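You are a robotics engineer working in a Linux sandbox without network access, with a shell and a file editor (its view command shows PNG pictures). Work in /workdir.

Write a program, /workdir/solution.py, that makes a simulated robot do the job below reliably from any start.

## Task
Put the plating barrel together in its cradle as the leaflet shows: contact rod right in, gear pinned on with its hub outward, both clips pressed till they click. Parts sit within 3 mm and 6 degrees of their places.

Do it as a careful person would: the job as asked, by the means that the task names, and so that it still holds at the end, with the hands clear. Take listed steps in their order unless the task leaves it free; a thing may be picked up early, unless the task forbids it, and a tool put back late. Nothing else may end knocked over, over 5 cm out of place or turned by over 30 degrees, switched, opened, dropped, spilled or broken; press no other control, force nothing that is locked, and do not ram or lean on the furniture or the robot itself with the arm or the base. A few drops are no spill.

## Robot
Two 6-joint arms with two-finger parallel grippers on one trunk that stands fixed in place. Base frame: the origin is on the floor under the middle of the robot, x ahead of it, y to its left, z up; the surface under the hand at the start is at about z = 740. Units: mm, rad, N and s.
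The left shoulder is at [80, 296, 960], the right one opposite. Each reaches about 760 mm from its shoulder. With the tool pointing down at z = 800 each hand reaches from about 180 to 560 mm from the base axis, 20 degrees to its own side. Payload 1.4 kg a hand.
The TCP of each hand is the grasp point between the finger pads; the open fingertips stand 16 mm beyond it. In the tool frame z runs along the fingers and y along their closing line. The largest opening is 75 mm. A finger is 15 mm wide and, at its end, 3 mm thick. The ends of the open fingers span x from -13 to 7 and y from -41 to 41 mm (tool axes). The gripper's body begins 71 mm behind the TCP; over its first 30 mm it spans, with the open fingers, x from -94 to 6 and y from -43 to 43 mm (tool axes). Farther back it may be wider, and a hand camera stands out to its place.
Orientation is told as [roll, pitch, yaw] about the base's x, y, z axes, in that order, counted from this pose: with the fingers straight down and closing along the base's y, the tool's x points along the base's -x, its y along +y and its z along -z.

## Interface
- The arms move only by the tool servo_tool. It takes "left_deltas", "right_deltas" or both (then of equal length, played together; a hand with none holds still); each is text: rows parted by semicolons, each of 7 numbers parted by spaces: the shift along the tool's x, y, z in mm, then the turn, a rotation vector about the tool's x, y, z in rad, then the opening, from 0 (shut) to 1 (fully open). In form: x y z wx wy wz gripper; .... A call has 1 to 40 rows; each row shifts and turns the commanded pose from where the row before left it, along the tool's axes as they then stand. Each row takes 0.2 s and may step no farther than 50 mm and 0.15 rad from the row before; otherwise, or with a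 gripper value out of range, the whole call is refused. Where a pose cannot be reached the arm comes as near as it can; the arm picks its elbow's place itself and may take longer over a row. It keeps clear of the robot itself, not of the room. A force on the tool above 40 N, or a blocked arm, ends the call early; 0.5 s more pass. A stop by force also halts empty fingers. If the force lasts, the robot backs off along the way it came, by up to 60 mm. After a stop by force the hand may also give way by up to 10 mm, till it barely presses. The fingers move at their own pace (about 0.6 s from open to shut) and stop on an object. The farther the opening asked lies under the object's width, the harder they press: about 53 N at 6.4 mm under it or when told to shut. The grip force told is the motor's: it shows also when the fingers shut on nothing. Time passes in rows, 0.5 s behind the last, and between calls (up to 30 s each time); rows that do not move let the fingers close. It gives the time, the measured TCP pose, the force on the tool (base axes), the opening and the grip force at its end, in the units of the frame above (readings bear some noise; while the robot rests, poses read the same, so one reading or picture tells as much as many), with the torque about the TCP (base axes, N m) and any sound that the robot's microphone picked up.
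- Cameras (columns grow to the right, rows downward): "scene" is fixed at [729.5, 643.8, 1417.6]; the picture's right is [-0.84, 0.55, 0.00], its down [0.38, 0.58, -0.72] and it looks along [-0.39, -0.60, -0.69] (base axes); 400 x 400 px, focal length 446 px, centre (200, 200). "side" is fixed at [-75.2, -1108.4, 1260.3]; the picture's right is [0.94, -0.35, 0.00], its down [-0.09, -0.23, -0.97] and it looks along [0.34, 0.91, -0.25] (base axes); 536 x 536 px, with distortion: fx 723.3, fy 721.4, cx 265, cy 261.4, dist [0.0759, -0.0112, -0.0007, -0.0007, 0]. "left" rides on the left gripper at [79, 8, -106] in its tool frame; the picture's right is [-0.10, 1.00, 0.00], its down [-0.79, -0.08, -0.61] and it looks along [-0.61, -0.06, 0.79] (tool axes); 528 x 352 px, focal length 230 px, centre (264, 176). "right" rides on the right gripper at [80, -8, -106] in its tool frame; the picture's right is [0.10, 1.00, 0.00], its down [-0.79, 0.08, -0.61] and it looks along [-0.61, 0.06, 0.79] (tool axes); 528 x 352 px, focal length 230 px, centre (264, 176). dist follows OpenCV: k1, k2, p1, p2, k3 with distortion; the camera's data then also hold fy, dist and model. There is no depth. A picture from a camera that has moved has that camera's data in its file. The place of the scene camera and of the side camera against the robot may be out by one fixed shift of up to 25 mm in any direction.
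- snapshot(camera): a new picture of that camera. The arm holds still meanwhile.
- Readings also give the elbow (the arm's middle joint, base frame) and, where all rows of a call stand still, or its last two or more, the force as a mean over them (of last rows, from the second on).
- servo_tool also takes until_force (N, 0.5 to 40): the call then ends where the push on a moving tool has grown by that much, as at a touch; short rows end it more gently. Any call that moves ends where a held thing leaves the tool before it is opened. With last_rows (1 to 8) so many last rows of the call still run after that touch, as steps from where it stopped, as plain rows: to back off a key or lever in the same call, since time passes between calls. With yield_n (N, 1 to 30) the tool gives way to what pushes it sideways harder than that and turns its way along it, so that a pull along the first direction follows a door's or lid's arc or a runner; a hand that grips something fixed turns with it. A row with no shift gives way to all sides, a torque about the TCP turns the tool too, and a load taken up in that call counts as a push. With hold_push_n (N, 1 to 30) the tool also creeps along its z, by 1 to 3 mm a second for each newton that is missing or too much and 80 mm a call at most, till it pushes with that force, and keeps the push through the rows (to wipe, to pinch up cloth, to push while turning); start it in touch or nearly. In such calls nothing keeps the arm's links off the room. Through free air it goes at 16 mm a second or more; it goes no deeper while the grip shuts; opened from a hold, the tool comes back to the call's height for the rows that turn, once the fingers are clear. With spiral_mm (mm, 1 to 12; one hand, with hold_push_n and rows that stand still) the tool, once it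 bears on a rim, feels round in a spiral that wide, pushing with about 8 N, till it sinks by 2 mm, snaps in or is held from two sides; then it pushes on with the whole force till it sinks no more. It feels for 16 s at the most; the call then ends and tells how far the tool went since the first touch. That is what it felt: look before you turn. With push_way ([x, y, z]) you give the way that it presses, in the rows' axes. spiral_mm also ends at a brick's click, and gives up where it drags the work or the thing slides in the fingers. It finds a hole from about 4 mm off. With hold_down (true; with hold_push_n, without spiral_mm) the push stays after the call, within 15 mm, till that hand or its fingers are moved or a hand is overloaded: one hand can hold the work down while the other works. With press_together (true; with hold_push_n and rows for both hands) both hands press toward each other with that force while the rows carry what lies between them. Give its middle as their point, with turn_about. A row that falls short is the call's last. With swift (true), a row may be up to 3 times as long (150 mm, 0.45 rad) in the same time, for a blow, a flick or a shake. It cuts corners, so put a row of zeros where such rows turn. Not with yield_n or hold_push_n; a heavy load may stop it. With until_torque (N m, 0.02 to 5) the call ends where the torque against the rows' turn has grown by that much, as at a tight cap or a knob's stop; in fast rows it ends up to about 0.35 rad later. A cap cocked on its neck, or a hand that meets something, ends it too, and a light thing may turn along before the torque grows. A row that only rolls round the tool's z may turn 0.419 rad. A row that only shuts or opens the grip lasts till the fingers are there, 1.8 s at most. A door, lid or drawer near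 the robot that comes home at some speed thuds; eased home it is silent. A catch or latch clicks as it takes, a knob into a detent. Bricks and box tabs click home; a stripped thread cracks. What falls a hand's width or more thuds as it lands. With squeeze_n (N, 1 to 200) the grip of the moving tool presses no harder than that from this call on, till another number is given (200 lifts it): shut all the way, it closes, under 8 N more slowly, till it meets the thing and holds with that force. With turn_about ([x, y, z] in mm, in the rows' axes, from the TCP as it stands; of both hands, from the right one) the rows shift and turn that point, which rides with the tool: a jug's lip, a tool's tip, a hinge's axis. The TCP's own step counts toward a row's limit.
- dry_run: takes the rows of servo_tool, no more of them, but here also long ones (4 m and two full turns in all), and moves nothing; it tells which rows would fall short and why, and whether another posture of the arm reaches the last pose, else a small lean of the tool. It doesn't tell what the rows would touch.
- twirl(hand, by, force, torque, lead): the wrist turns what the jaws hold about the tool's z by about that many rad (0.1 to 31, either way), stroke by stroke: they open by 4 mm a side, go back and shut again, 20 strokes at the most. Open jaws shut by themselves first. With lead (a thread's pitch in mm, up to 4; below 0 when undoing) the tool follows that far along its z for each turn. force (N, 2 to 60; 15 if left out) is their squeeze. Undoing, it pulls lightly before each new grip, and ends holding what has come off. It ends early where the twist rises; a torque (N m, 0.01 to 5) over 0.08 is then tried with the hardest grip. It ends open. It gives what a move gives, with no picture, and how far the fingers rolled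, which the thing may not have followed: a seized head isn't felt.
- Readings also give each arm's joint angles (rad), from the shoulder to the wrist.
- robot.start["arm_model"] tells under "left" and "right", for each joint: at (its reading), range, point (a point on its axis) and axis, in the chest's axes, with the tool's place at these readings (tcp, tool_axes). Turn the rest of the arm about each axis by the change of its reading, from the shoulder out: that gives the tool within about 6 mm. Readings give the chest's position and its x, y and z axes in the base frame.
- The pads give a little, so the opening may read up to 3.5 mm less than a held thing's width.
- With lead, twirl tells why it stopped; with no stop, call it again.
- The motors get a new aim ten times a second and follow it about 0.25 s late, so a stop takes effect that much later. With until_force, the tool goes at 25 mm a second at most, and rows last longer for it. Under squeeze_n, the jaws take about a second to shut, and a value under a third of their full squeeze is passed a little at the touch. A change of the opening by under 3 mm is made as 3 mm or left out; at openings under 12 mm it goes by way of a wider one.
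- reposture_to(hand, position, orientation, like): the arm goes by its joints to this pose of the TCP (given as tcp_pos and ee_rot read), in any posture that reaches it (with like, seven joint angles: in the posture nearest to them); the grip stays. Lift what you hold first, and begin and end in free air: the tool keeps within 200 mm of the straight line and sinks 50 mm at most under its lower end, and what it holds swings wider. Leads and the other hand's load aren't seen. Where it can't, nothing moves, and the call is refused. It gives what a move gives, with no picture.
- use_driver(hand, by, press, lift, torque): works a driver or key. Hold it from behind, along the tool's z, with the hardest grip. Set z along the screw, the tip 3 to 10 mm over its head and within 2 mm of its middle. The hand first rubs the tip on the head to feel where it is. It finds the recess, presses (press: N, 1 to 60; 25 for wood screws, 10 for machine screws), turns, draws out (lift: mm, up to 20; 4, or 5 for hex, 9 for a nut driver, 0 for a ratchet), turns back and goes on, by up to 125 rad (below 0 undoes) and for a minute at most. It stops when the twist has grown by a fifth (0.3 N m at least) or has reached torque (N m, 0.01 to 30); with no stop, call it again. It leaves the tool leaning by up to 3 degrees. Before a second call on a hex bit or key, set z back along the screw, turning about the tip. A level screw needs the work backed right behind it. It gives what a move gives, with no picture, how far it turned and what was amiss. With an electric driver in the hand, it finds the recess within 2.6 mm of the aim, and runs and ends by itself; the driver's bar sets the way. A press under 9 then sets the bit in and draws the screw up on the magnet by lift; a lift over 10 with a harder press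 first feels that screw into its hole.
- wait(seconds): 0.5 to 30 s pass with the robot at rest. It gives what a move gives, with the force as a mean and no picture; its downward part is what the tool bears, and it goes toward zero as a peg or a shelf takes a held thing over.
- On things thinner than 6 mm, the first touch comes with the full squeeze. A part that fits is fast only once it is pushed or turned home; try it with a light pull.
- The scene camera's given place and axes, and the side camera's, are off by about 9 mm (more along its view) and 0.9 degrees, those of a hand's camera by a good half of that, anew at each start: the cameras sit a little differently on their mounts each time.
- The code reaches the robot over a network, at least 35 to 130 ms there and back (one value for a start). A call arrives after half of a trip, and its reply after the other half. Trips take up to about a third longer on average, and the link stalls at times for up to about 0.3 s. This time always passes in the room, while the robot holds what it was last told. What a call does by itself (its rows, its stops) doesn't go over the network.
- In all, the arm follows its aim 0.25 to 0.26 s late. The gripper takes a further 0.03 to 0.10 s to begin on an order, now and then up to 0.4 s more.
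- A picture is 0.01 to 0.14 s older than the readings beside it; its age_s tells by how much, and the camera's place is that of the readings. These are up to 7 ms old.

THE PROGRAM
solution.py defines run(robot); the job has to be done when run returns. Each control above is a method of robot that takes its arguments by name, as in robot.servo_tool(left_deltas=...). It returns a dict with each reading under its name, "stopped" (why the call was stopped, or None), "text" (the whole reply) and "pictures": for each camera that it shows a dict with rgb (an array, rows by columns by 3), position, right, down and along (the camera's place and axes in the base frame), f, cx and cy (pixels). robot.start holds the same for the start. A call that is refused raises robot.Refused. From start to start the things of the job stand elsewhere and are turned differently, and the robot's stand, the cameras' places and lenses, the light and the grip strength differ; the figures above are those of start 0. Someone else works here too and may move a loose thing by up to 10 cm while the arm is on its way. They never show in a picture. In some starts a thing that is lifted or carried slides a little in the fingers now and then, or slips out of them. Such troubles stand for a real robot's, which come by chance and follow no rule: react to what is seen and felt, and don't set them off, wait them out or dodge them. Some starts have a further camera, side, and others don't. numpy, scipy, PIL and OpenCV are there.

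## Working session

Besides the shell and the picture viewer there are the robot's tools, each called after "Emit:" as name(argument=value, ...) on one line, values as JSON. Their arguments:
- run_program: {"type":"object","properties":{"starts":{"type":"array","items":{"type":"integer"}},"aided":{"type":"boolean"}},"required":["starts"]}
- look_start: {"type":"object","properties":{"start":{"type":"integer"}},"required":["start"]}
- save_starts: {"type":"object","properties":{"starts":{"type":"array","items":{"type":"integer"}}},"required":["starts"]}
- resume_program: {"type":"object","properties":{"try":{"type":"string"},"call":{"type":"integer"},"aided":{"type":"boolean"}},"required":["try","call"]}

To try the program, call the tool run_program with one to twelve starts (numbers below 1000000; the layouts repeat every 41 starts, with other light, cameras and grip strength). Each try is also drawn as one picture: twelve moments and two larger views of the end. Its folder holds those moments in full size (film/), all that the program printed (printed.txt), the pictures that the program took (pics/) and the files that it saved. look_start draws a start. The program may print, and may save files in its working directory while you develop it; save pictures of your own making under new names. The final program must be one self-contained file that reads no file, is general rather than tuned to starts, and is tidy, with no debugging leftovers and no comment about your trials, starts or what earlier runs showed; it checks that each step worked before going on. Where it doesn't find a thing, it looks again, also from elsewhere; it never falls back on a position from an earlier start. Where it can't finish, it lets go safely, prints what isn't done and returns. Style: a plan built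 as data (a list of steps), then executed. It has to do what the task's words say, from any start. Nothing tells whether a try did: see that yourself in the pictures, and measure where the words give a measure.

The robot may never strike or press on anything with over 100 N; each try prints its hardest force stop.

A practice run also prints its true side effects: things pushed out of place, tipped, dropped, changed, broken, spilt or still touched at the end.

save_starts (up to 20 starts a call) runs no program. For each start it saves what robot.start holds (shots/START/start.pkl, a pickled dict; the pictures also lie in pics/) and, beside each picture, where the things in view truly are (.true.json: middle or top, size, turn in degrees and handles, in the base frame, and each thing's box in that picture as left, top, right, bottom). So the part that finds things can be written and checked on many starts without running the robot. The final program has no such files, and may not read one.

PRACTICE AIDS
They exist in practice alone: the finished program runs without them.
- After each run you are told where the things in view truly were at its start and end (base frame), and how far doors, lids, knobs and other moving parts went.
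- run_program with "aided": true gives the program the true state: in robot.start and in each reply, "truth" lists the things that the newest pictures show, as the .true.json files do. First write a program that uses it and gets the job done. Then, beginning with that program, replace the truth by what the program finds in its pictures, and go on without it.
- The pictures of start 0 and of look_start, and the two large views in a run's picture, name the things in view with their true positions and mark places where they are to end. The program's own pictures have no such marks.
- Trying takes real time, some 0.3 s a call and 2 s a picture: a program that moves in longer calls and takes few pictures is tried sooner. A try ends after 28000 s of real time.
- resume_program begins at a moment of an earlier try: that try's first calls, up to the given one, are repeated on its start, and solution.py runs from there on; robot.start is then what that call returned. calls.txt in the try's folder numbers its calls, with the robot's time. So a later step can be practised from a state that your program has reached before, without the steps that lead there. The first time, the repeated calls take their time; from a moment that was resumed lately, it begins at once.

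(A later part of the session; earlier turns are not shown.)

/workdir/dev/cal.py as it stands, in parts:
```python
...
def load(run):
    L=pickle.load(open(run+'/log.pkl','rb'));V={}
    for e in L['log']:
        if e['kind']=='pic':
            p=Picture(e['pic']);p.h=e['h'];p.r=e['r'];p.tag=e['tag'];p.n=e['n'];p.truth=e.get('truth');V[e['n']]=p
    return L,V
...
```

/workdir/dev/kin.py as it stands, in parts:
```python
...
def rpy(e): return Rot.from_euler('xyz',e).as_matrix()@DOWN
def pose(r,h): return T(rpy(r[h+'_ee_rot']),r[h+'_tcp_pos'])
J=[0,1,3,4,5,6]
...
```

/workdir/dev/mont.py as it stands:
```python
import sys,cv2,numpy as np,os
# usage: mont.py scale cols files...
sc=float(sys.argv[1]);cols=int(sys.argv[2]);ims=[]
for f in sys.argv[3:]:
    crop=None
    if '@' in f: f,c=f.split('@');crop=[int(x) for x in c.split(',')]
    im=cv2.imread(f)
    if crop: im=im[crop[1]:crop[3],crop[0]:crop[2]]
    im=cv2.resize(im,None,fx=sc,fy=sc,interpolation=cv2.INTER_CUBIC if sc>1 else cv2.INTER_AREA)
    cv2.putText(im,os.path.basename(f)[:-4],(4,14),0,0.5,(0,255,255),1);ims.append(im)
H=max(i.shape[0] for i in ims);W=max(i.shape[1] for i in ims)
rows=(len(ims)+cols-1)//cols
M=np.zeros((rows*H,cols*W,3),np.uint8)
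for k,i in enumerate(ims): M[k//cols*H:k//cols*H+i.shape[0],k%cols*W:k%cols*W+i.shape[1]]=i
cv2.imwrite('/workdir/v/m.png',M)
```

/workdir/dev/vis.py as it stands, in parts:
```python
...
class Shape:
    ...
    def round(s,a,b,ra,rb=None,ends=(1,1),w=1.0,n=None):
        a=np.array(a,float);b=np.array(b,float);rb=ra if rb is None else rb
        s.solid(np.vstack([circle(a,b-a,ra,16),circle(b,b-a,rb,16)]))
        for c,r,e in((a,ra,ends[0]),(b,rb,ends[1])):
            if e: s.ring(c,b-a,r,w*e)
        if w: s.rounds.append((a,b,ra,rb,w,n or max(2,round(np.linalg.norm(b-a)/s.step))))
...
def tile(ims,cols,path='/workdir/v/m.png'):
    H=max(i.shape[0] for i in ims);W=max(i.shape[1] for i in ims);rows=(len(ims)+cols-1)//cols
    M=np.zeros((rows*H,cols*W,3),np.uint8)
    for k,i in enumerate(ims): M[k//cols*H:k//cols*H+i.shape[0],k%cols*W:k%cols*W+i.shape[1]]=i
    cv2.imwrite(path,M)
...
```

View /workdir/v/a.png

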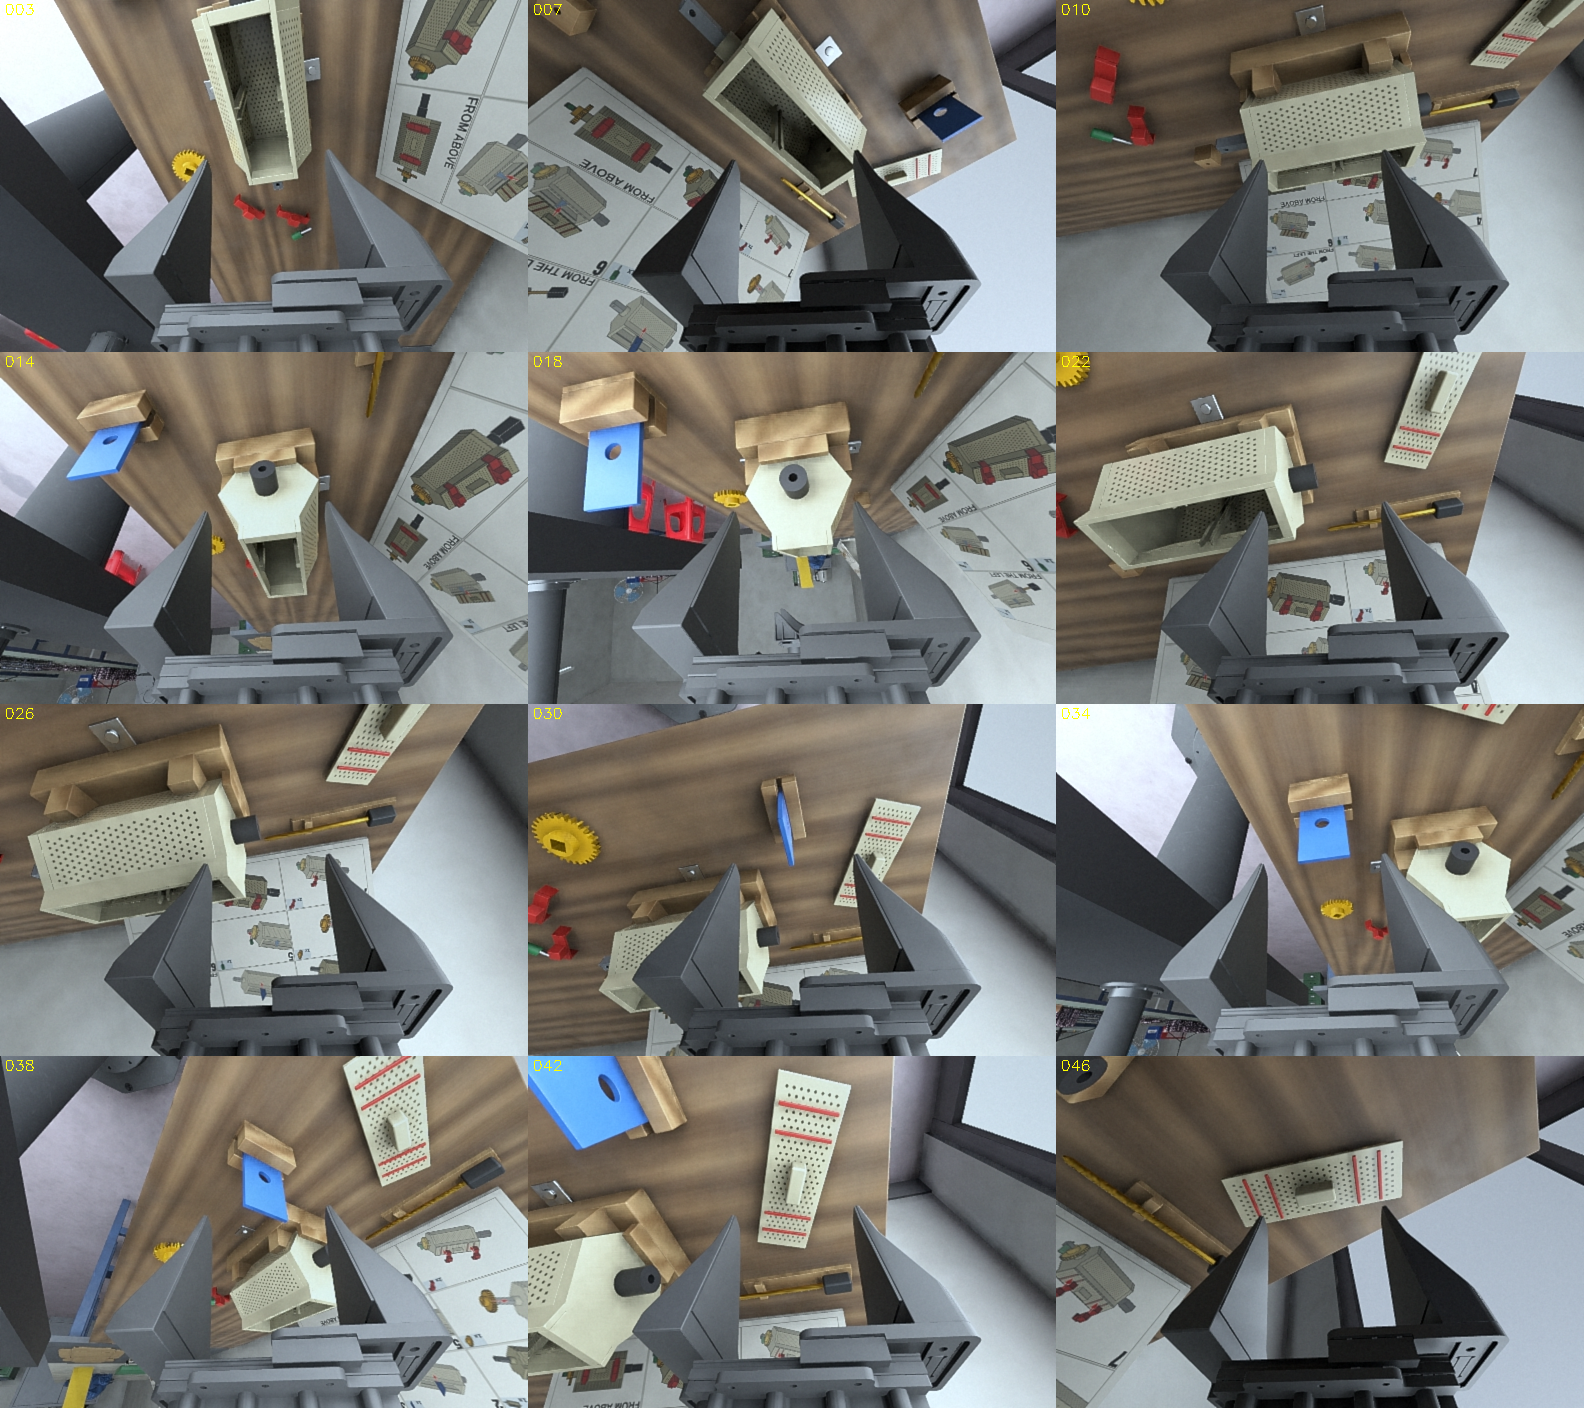

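View /workdir/v/b.png

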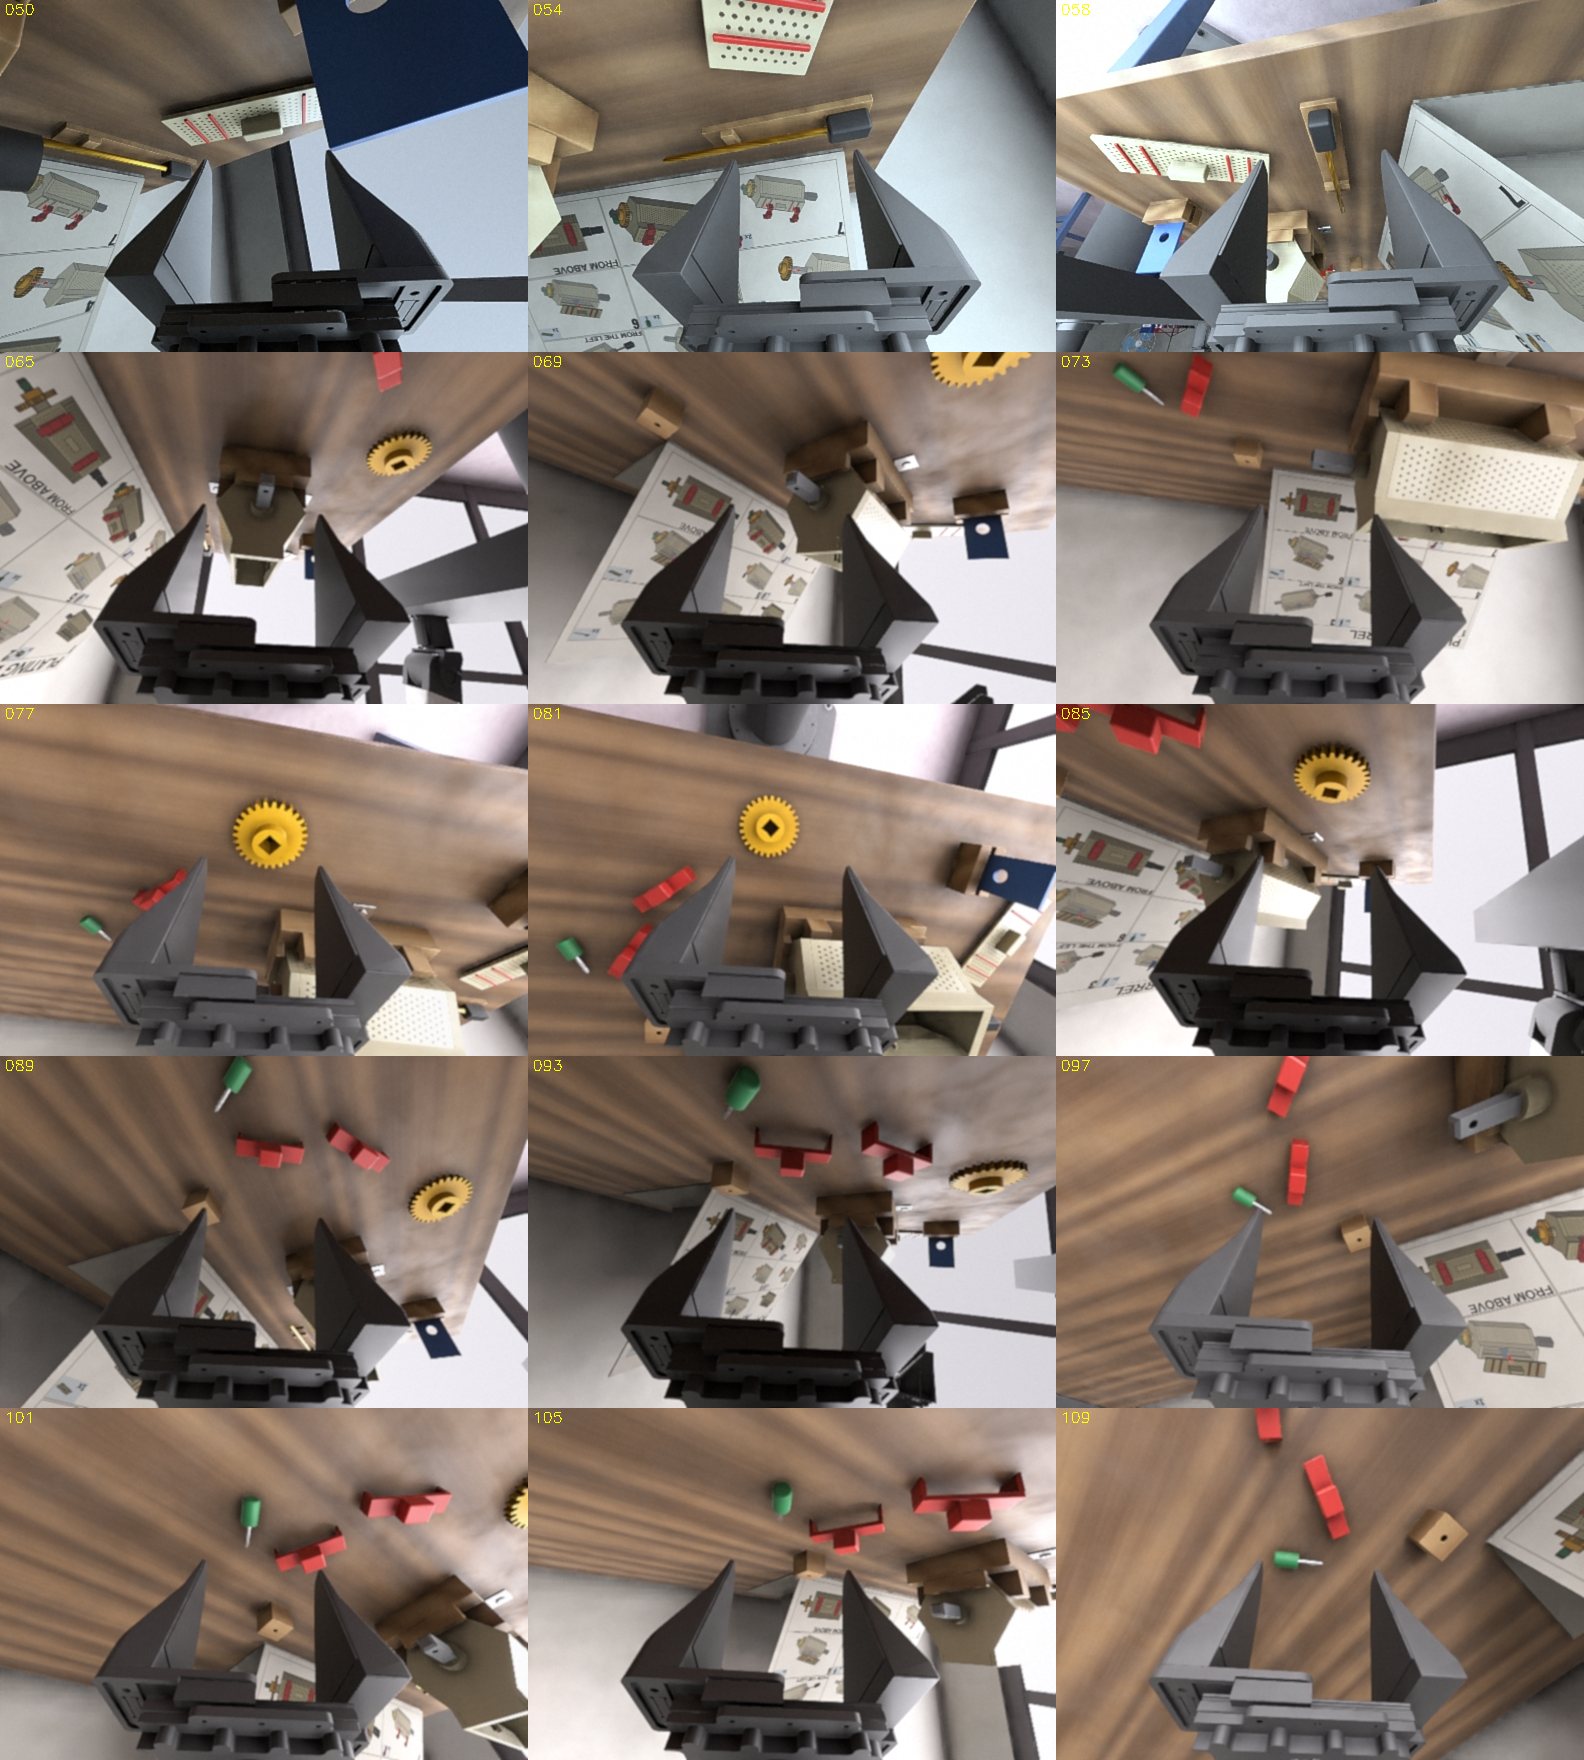

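```bash
cd /workdir; mkdir -p src; cat > src/a_geometry.py <<'EOF'
import itertools

import cv2
import numpy as np
from scipy.spatial import ConvexHull
from scipy.spatial.transform import Rotation

HANDS = ("left", "right")
DEG = np.pi / 180
EX, EY, EZ = np.eye(3)


# ---------------------------------------------------------------- geometry

def unit(v):
    v = np.asarray(v, float)
    return v / (np.linalg.norm(v, axis=-1, keepdims=True) + 1e-12)


def shift(x, y=None, z=None):
    p = np.asarray(x, float) if y is None else np.stack(np.broadcast_arrays(x, y, z), -1)
    M = np.tile(np.eye(4), p.shape[:-1] + (1, 1))
    M[..., :3, 3] = p
    return M


def spin(axis, angle):
    """The turn about axis 0, 1 or 2; like most helpers here it also takes whole arrays."""
    M = np.tile(np.eye(4), np.shape(angle) + (1, 1))
    i, j = (axis + 1) % 3, (axis + 2) % 3
    M[..., i, i] = M[..., j, j] = np.cos(angle)
    M[..., j, i] = np.sin(angle)
    M[..., i, j] = -M[..., j, i]
    return M


def frame(axes, origin):
    M = shift(origin)
    M[..., :3, :3] = Rotation.from_matrix(axes).as_matrix()
    return M


def twist(x):
    x = np.asarray(x, float)
    M = shift(x[..., :3])
    M[..., :3, :3] = Rotation.from_rotvec(x[..., 3:]).as_matrix()
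    return M


def untwist(M):
    return np.concatenate([M[..., :3, 3], Rotation.from_matrix(M[..., :3, :3]).as_rotvec()], -1)


def inv(M):
    out = np.zeros_like(M)
    out[..., :3, :3] = np.swapaxes(M[..., :3, :3], -1, -2)
    out[..., :3, 3:] = -out[..., :3, :3] @ M[..., :3, 3:]
    out[..., 3, 3] = 1
    return out


def put(M, points):
    return np.asarray(points, float) @ np.swapaxes(M[..., :3, :3], -1, -2) + (
        M[..., None, :3, 3] if M.ndim > 2 else M[:3, 3])


def gap(A, B):
    """Distance and angle between two poses."""
    d = untwist(inv(A) @ B)
    return np.linalg.norm(d[..., :3], axis=-1), np.linalg.norm(d[..., 3:], axis=-1)


def between(A, B, steps):
    return A @ twist(np.outer(np.arange(1, steps + 1) / steps, untwist(inv(A) @ B)))


def combos(*values):
    return [np.ravel(g) for g in np.meshgrid(*values, indexing="ij")]


def circle(centre, axis, radius, n):
    axis = unit(axis)
    u = unit(np.cross(axis, EZ if abs(axis[2]) < 0.9 else EX))
    t = np.arange(n) * 2 * np.pi / n
    return centre + radius * (np.outer(np.cos(t), u) + np.outer(np.sin(t), np.cross(axis, u)))


def corners(x, y, z):
    return np.array(list(itertools.product(x, y, z)), float)


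def faces(points):
    planes = ConvexHull(points).equations
    return planes[np.unique(np.round(planes, 3), axis=0, return_index=True)[1]]


def sure(*deviations):
    return np.diag(1 / np.array(deviations, float) ** 2)


DOWN = spin(1, np.pi)


# ---------------------------------------------------------------- arm kinematics
# A posture: the shoulder's yaw, three pitches (shoulder, elbow, wrist), the wrist's side swing and its roll.

LOW = np.array([-2.55, -1.536, -1.536, -1.536, -1.536, -2.06])
HIGH = np.array([2.55, 2.059, 1.483, 1.536, 1.536, 2.06])
LINKS = shift([(0, 0, 0), (20, 0, 0), (0, 0, 264), (245, 0, 60), (0, 0, -74), (0, 0, 0)])
AXES = (2, 1, 1, 1, 0, 2)
FLANGE = DOWN @ shift(44, 0, 166.3)


def chain(base, posture):
    """The frames of the six joints and of the tool."""
    frames = [base]
    for k in range(6):
        frames.append(frames[-1] @ LINKS[k] @ spin(AXES[k], posture[..., k]))
    return frames[1:] + [frames[-1] @ FLANGE]


def solve(base, tool):
    """The posture for a tool pose, and by how many radians it stays inside the joints' ranges."""
    wrist = inv(base) @ tool @ inv(FLANGE)
    x, y, z = np.moveaxis(wrist[..., :3, 3], -1, 0)
    yaw = np.arctan2(y, x)
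    R = spin(2, -yaw) @ wrist
    pitch = np.arctan2(R[..., 0, 2], R[..., 2, 2])
    swing = -np.arcsin(np.clip(R[..., 1, 2], -1, 1))
    roll = np.arctan2(R[..., 1, 0], R[..., 1, 1])
    out, up = np.hypot(x, y) - 20 + 74 * np.sin(pitch), z + 74 * np.cos(pitch)
    upper, fore = 264, np.hypot(245, 60)
    cosine = (out ** 2 + up ** 2 - upper ** 2 - fore ** 2) / (2 * upper * fore)
    bend = np.arccos(np.clip(cosine, -1, 1))
    shoulder = np.arctan2(out, up) - np.arctan2(fore * np.sin(bend), upper + fore * np.cos(bend))
    elbow = bend - np.arctan2(245, 60)
    posture = np.stack([yaw, shoulder, elbow, pitch - shoulder - elbow, swing, roll], -1)
    room = np.minimum(posture - LOW, HIGH - posture).min(-1)
    return posture, np.minimum(room, bend - 0.25)


def read_pose(reply, hand):
    return frame(Rotation.from_euler("xyz", reply[hand + "_ee_rot"]).as_matrix(), reply[hand + "_tcp_pos"]) @ DOWN
EOF
cat > dev/t3.py <<'EOF'
import pickle,sys
exec(open('/workdir/src/a_geometry.py').read())
np.set_printoptions(suppress=True,precision=3,linewidth=200)
for s in (0,1,2,3,7,12,25,33):
    st=pickle.load(open(f'shots/{s}/start.pkl','rb'))
    print(s,st['chest position'],np.array(st['chest axes']).ravel(),list(st['pictures']))
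    for h in HANDS:
        m=st['arm_model'][h];base=shift(60,300 if h=='left' else -300,960)
        a,r=solve(base,read_pose(st,h));print('  ',np.array(m['point'][0])+st['chest position'],a,np.array(st[h+'_joint angles'])[[0,1,3,4,5,6]]-[0,0,np.pi/2,np.pi/2,np.pi/2,0],gap(chain(base,a)[-1],read_pose(st,h)))
L=pickle.load(open('runs/005_start3/log.pkl','rb'))
for h in HANDS:
    base=shift(60,300 if h=='left' else -300,960);E=[];sg=1 if h=='left' else -1
    for e in L['log']:
        if e['kind']=='move' and e['h']==h:
            q=(np.array(e['r'][h+'_joint angles'])[[0,1,3,4,5,6]]-[0,0,np.pi/2,np.pi/2,np.pi/2,0])*[-sg,1,1,1,sg,sg]
            E.append(np.r_[solve(base,read_pose(e['r'],h))[0]-q,untwist(inv(chain(base,q)[-1])@read_pose(e['r'],h))[:3]])
    print(np.mean(E,0)*1000,np.std(E,0)*1000)
p=[e for e in L['log'] if e['kind']=='pic'][0]['pic'];print({k:v for k,v in p.items() if k!='rgb'})
EOF
python dev/t3.py
```

```text
0 [-0.0, -0.1, 960.1] [1. 0. 0. 0. 1. 0. 0. 0. 1.] ['scene', 'right', 'left', 'side']
   [ 60.  299.9 919.2] [-0.183  0.108 -0.021 -0.093  0.006  0.175] [ 0.183  0.108 -0.023 -0.093  0.007  0.175] (np.float64(1.1368683772161603e-13), np.float64(8.938384687767684e-18))
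   [  60.  -300.1  919.2] [-0.395  0.108 -0.013 -0.086 -0.006  0.386] [-0.394  0.108 -0.012 -0.087  0.007 -0.386] (np.float64(1.6077746776921858e-13), np.float64(6.319893285678652e-17))
1 [0.0, 0.1, 960.0] [ 1.  0.  0. -0.  1.  0.  0.  0.  1.] ['scene', 'right', 'left', 'side']
   [ 60.  300.1 919.1] [ 0.611  0.074  0.026 -0.102  0.007 -0.601] [-0.609  0.073  0.026 -0.103  0.007 -0.6  ] (np.float64(1.2710574864626038e-13), np.float64(1.0234069259190917e-16))
   [  60.  -299.9  919.1] [-0.544  0.084  0.01  -0.096 -0.009  0.535] [-0.545  0.084  0.01  -0.096  0.009 -0.536] (np.float64(2.604892696897332e-13), np.float64(1.0679643412580798e-16))
2 [-0.1, -0.1, 960.0] [ 1.  0.  0. -0.  1.  0.  0.  0.  1.] ['scene', 'right', 'left', 'side']
   [ 59.9 299.9 919.1] [ 0.001  0.082  0.011 -0.099 -0.009 -0.01 ] [-0.002  0.082  0.01  -0.098 -0.009 -0.009] (np.float64(0.0), np.float64(2.045675241496061e-17))
   [  59.9 -300.1  919.1] [ 0.452  0.127 -0.045 -0.092  0.008 -0.442] [ 0.452  0.129 -0.046 -0.091 -0.007  0.443] (np.float64(1.1718571004216928e-13), np.float64(5.1122962392442355e-17))
3 [0.0, 0.1, 960.1] [1. 0. 0. 0. 1. 0. 0. 0. 1.] ['scene', 'right', 'left', 'side']
   [ 60.  300.1 919.2] [-0.211  0.146 -0.064 -0.088  0.008  0.204] [ 0.211  0.145 -0.065 -0.087  0.009  0.204] (np.float64(1.2710574864626038e-13), np.float64(3.757039852519439e-17))
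   [  60.  -299.9  919.2] [-0.341  0.115 -0.017 -0.089 -0.006  0.332] [-0.34   0.115 -0.016 -0.089  0.007 -0.333] (np.float64(5.684341886080802e-14), np.float64(2.4243479170641955e-17))
7 [0.1, 0.0, 960.0] [1. 0. 0. 0. 1. 0. 0. 0. 1.] ['scene', 'right', 'left', 'side']
   [ 60.1 300.  919.1] [-0.001  0.083  0.011 -0.1   -0.007 -0.01 ] [ 0.002  0.082  0.01  -0.1   -0.007 -0.009] (np.float64(2.5421149729252077e-13), np.float64(6.072847870046622e-18))
   [  60.1 -300.   919.1] [ 0.143  0.057  0.033 -0.098  0.006 -0.134] [ 0.143  0.058  0.033 -0.098 -0.007  0.133] (np.float64(5.684341886080802e-14), np.float64(1.9718615207805822e-17))
12 [-0.0, 0.3, 960.0] [1. 0. 0. 0. 1. 0. 0. 0. 1.] ['scene', 'right', 'left', 'side']
   [ 60.  300.3 919.1] [ 0.525  0.087  0.014 -0.098  0.008 -0.516] [-0.525  0.087  0.014 -0.098  0.009 -0.515] (np.float64(1.3923737144427707e-13), np.float64(8.448485239092623e-17))
   [  60.  -299.7  919.1] [ 0.686  0.132 -0.049 -0.092  0.005 -0.677] [ 0.686  0.133 -0.051 -0.091 -0.005  0.677] (np.float64(6.355287432313019e-14), np.float64(2.53878123193598e-17))
25 [0.0, 0.1, 960.1] [ 1.  0.  0. -0.  1.  0.  0.  0.  1.] ['scene', 'right', 'left', 'side']
   [ 60.  300.1 919.2] [ 0.457  0.097  0.002 -0.089  0.007 -0.448] [-0.456  0.096  0.003 -0.091  0.007 -0.447] (np.float64(5.684341886080802e-14), np.float64(2.8544550744417645e-17))
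   [  60.  -299.9  919.2] [-0.704  0.07   0.022 -0.098 -0.004  0.695] [-0.705  0.07   0.022 -0.098  0.003 -0.696] (np.float64(5.684341886080802e-14), np.float64(1.2797493245331125e-16))
33 [-0.0, 0.1, 960.1] [ 1.  0.  0. -0.  1.  0.  0.  0.  1.] ['scene', 'right', 'left', 'side']
   [ 60.  300.1 919.2] [-0.49   0.195 -0.123 -0.08  -0.008  0.483] [ 0.49   0.195 -0.124 -0.08  -0.009  0.483] (np.float64(2.3437142008433856e-13), np.float64(7.633695662605683e-17))
   [  60.  -299.9  919.2] [ 0.679  0.116 -0.03  -0.093 -0.001 -0.665] [ 0.679  0.115 -0.03  -0.094  0.     0.668] (np.float64(8.644125458514252e-14), np.float64(8.321011238535005e-17))
[ -0.129   0.264  -0.059  -0.114  -0.08    0.155  37.294 -68.022  53.265] [  0.626   0.785   1.082   1.131   0.777   0.956 250.749 261.844 269.452]
[ 0.144 -0.111  0.264 -0.058 -0.09  -0.16  26.863 41.683 28.874] [  0.816   0.914   1.318   1.234   1.082   0.948 201.271 313.506 212.23 ]
{'position': array([ 450.9,  166.7, 1039. ]), 'right': array([ 0.996, -0.088,  0.006]), 'down': array([-0.073, -0.787,  0.613]), 'along': array([-0.049, -0.611, -0.79 ]), 'f': 229.7, 'cx': 264.0, 'cy': 176.0, 'age_s': 0.031}
```

```bash
cd /workdir; cat tab.py | head -30; python - <<'EOF'
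import json,glob,numpy as np
for s in range(40):
    th={}
    for f in glob.glob(f'shots/{s}/pics/*.true.json'):
        for t in json.load(open(f))['things']:
            th.setdefault(t['name'],{})[tuple(t['centre'])]=t
    d=list(th['barrel drum'].values())[0]['centre'];D=np.array([d[0],d[1]+13])
    o=f'{s:2d} D {D[0]:.0f},{D[1]:4.0f} '
    for n in('barrel door','drive gear','lock pin','door clip'):
        for t in th.get(n,{}).values():
            c=np.array(t['centre'][:2])-D;o+=f"|{n.split()[1][0]} {c[0]:4.0f},{c[1]:4.0f},{t['yaw']:4.0f}"
    ex=[n for n in th if n not in('barrel door','drive gear','lock pin','door clip','barrel drum','baffle plate','contact rod')]
    for n in ex:
        t=list(th[n].values())[0];c=np.array(t['centre'][:2])-D;o+=f"|{n[:4]} {c[0]:4.0f},{c[1]:4.0f},{t['yaw']:4.0f}"
    print(o)
EOF
```

```text
import json,glob,sys,os,pickle
for s in sorted(int(x) for x in os.listdir('shots')):
    th={}
    for f in glob.glob(f'shots/{s}/pics/*.true.json'):
        for t in json.load(open(f))['things']:
            th[(t['name'],tuple(t['centre']))]=t
    d=pickle.load(open(f'shots/{s}/start.pkl','rb'))
    print(s,list(d['pictures']),d['left_tcp_pos'],d['right_tcp_pos'],d['chest position'])
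    for k in sorted(th):
        t=th[k];print('    ',t['name'],t['centre'],t['size'],t['yaw'],t['tilt'],t['foot_top_z'],{a:b for a,b in t.items() if a not in('name','centre','size','yaw','tilt','foot_top_z','box')})
 0 D 495, 100 |d    1, 199,-110|g -104,-118,  91|p   64,-138, 153|c -101,-182, -83|c  -32,-227, 180Traceback (most recent call last):
  File "<stdin>", line 7, in <module>
KeyError: 'barrel drum'
```

```bash
cd /workdir; python dev/mont.py 1 3 d6/023.png d6/028.png d6/030.png d6/035.png d6/037.png shots/3/pics/000_side.png
```

```text
(no output)
```

View /workdir/v/m.png

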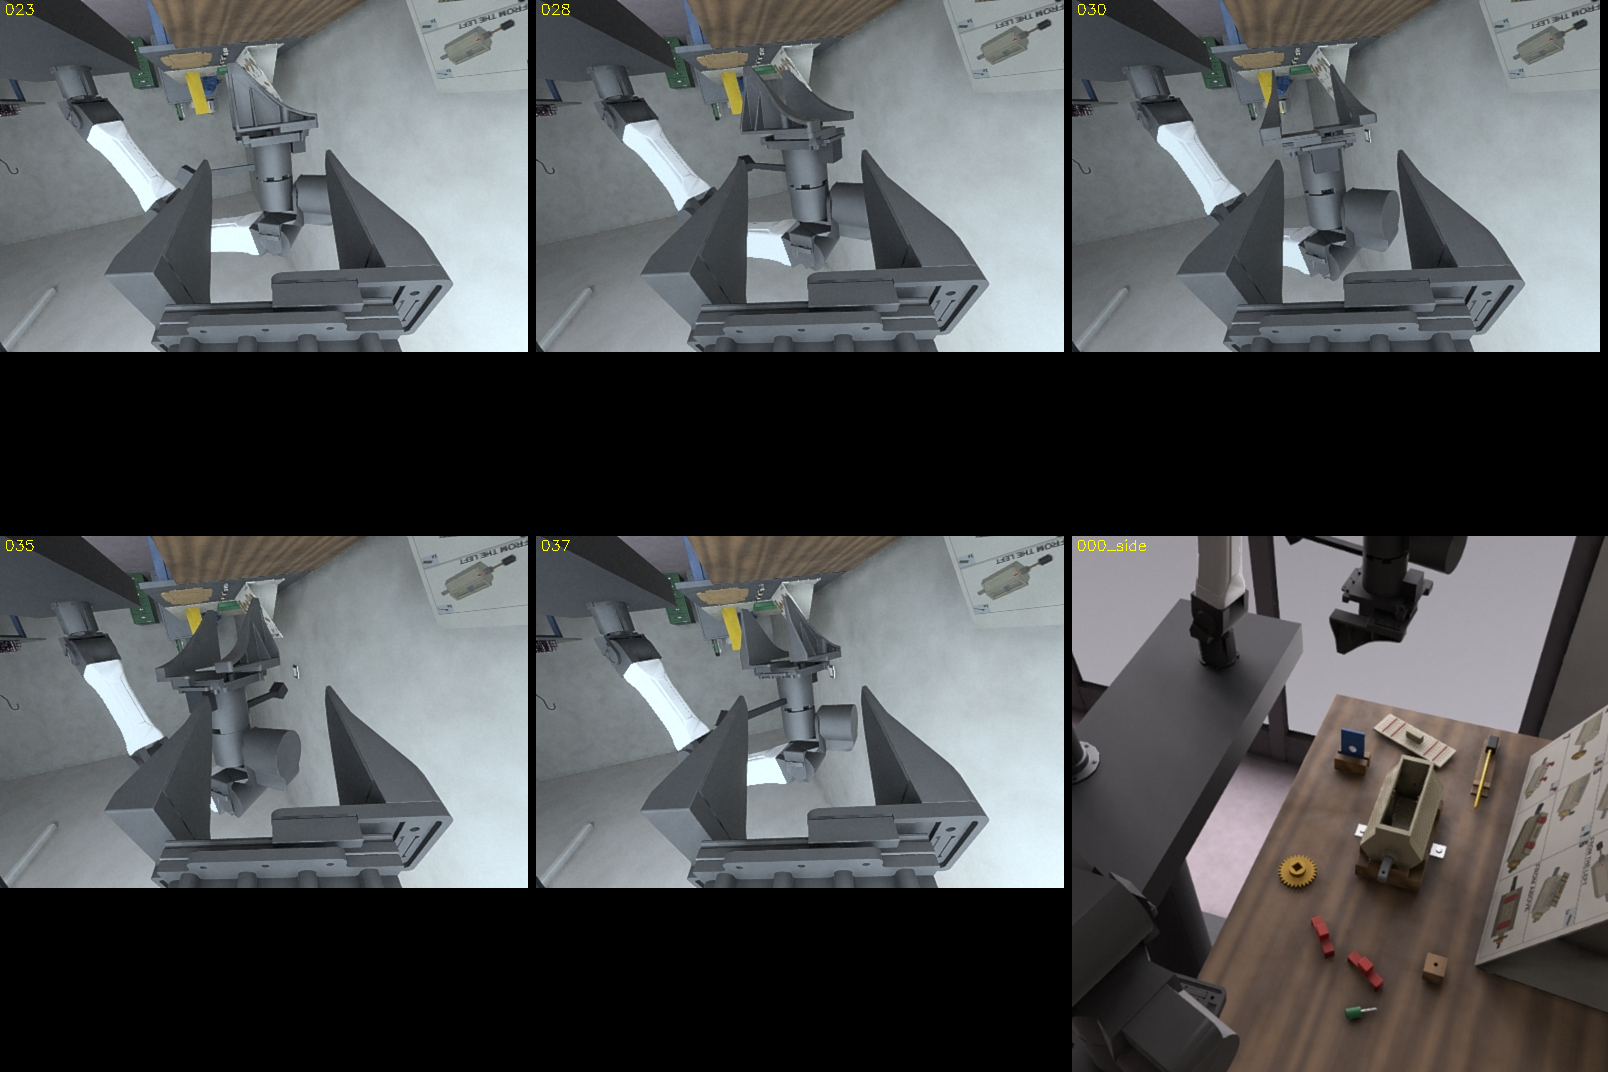

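```bash
cd /workdir; cat > dev/layouts.py <<'EOF'
import json,glob,numpy as np
def layout(s):
    th={}
    for f in glob.glob(f'/workdir/shots/{s}/pics/*.true.json'):
        for t in json.load(open(f))['things']:
            th.setdefault(t['name'],{})[tuple(t['centre'])]=t
    th={k:list(v.values()) for k,v in th.items()};D=None
    for n,o in(('barrel drum',(0,13)),('baffle plate',(120,-130)),('contact rod',(-100,-173))):
        if n in th: D=np.array(th[n][0]['centre'][:2])+o;break
    return D,th
if __name__=='__main__':
  for s in range(40):
    D,th=layout(s)
    if D is None: print(s,list(th));continue
    o=f'{s:2d} D {D[0]:.0f},{D[1]:4.0f} '
    for n in('barrel door','drive gear','lock pin','door clip'):
        for t in th.get(n,[]):
            c=np.array(t['centre'][:2])-D;o+=f"|{n.split()[1][0]} {c[0]:4.0f},{c[1]:4.0f},{t['yaw']:4.0f}"
    ex=[n for n in th if n not in('barrel door','drive gear','lock pin','door clip','barrel drum','baffle plate','contact rod')]
    for n in ex:
        t=th[n][0];c=np.array(t['centre'][:2])-D;o+=f"|{n[:4]} {c[0]:4.0f},{c[1]:4.0f},{t['yaw']:4.0f}"
    print(o)
EOF
python dev/layouts.py
```

```text
 0 D 495, 100 |d    1, 199,-110|g -104,-118,  91|p   64,-138, 153|c -101,-182, -83|c  -32,-227, 180
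 1 D 495, 100 |d -140, -44,  89|g -128,-192, 155|p   82,-133, -29|c  -25,-170, 131|c   52,-311,-159
 2 D 445,   0 |d -151, -33,  99|g -150,-168,  33|p  -64,-192,  85|c    2,-178,-149|c    5,-304, -67
 3 D 445, 100 |d  -33, 218, 158|g -133,-106,-126|p   22,-285, -62|c   11,-231,  59|c  -61,-200,-141|barr  255,  31, -93
 4 D 445, -50 |d -131,   4, -88|g  -74,-199,  -5|p  192,-264,-154|c   19,-222,-180|c -100,-295, 177
 5 D 395,  50 |d  109, -55,-102|g -103,-252,  -4|p  192,-241,-155|c  -19,-188,  28|c   48,-191, 161|barr  276,  36, -92
 6 D 395, 100 |d -137, -17, 110|g -156,-196, -86|p  105, -23,  26|c  -35,-170, -22|c  -98,-192,-178|barr  276, -77, -88
 7 D 445,   0 |d -123, -34, -74|g -105,-214,-165|p   81,-155, -10|c    0,-187, -93|c  -91,-301,   2
 8 D 445,  50 |d   -4, 197, -52|g -112, -82, -11|p   75,-111,-168|c -154,-173,  12|c  -19,-286, -84
 9 D 545,   0 |d -130, -75, 148|g  -18,-185,-105|p  126,-115, -11|c   71,-182,  16|c  -41,-295, 174
10 D 545, 100 |d -118,  14, -73|g -129,-145, -67|p   94, -99, -96|c  -24,-163,-110|c    9,-316, -25
11 D 445,   0 |d -127,  41,-164|g -127,-134,-138|p   86,-123,  87|c  -60,-227,-154|c   60,-244,-102
12 D 395,   0 |d  -90, 235, 180|g -118,-283,-117|p   94, -85,-129|c -110, -90,  22|c  -38,-179,  67
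13 D 545, 100 |d -124,  -3, -78|g -102,-215, -30|p   36,-338,  98|c   25,-203,  95|c  -27,-305, -34
14 D 495, -50 |d   11, 201,  75|g  -50,-132,  95|p  103, -79, 179|c -107,-212, -70|c  -38,-269, -56
15 D 495,  50 |d   -4, 189, 111|g -110,-131, 114|p  154,-278,-109|c   10,-235, -63|c    9,-286,-107
16 D 395,   0 |d -132,   1, -70|g -138,-137, -32|p  126,-260, -29|c   92, -95, -58|c  -55,-175, -16
17 D 495,   0 |d -139,  13, -93|g  -48,-148,  74|p  165,-269,  47|c   34,-174,-162|c  -47,-305, -50
18 D 395,   0 |d -137,  11,-122|g  -88,-234,-156|p   89,-320,-109|c  -52,-160,-121|c    3,-279, -21
19 D 495,   0 |d  116, -57,  77|g -131, -42,  96|p   49,-177,-167|c  -79,-168,  72|c -136,-226,-174
20 D 595,  50 |d -100,  14,  96|g -128,-128, -78|p   42,-115, -69|c  -26,-163, -94|c -107,-264,-178
21 D 395, 100 |d -122,  10, -53|g  -88,-189, -91|p  -60,-334,  76|c    3,-240,  98|c    0,-176, 123|barr  260,  -4, -91
22 D 445, 150 |d -115,   3,-111|g  -98,-249,  67|p  102, -86,-126|c  -37,-167,  48|c   36,-190, -86|barr  261, -25, -91
23 D 395,  50 |d -137,  26,-129|g -143,-143, 106|p  -69,-176, -80|c  108,-104,  -2|c   12,-206, 146
24 D 495,   0 |d -119,  12,  83|g -129,-280,  80|p   86,-148,-177|c  -41,-177,   9|c  -38,-310,  -4
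25 D 545,   0 |d -130,   3, -72|g -114,-176,  58|p   89, -87, 177|c  -10,-217,-148|c  -26,-288, 140
26 D 495,  50 |d  -74, 209, 179|g -104,-136,-134|p   91,-112, 135|c   31,-217, -36|c  -73,-298,-177
27 D 395, 150 |d -127,  41,-172|g -144,-131,   6|p   98,  -3, 176|c   51,-156, -76|c -121,-190, -90|barr  236, -30, -91
28 D 495, 100 |d -118, -47, 101|g -128,-186, -75|p  255,-242,-143|c    1,-204,-116|c  -38,-295, -69
29 D 495,   0 |d -137,  23,-103|g -142,-200, -97|p   48,-345, -40|c   12,-203,-146|c  -11,-292, 178
30 D 395, 150 |d -138,  12,  75|g -126,-283, -56|p   17,-207, -12|c  -49,-187, -99|c   36,-289, -24|barr  275, -55, -90
31 D 445, -50 |d -149,  14,  66|g  -73,-162,-173|p  128,-127,-104|c   76,-217,  53|c  -35,-261, 123
32 D 495,  50 |d -124,   5,-112|g -131,-203, -12|p   85,-290, -41|c    9,-198,-115|c -127,-293, -60
33 D 495,   0 |d  -70, 250, 169|g -121,-122,  11|p  109, -74, 144|c  -72,-215,-109|c  -92,-306,   1
34 D 495,   0 |d -132, -22, -80|g -135,-187,  52|p   12,-314, 111|c    9,-238, -28|c  -49,-209,-163
35 D 445,   0 |d -152,  27, -85|g -138,-205, 152|p   98, -46, 122|c  -40,-195,-139|c   41,-255, -94
36 D 545, 100 |d   -7,-356, -11|g -106, -98, -58|p   46,-272,   2|c    1,-166, 155|c -137,-198, 169
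37 D 545,   0 |d -115, -32, 100|g -104,-243, -40|p  -12,-188,  86|c -129,-158,-127|c    7,-269,  76
38 D 445,   0 |d  -94, 201, 162|g -155,-246, 149|p  103,-124,-174|c   28,-172, -87|c  -43,-240,-144
39 D 445,  50 |d   -4, 198,-137|g -124,-105, -20|p   33,-281,-163|c   97,-144,  97|c  117,-265, 111
```

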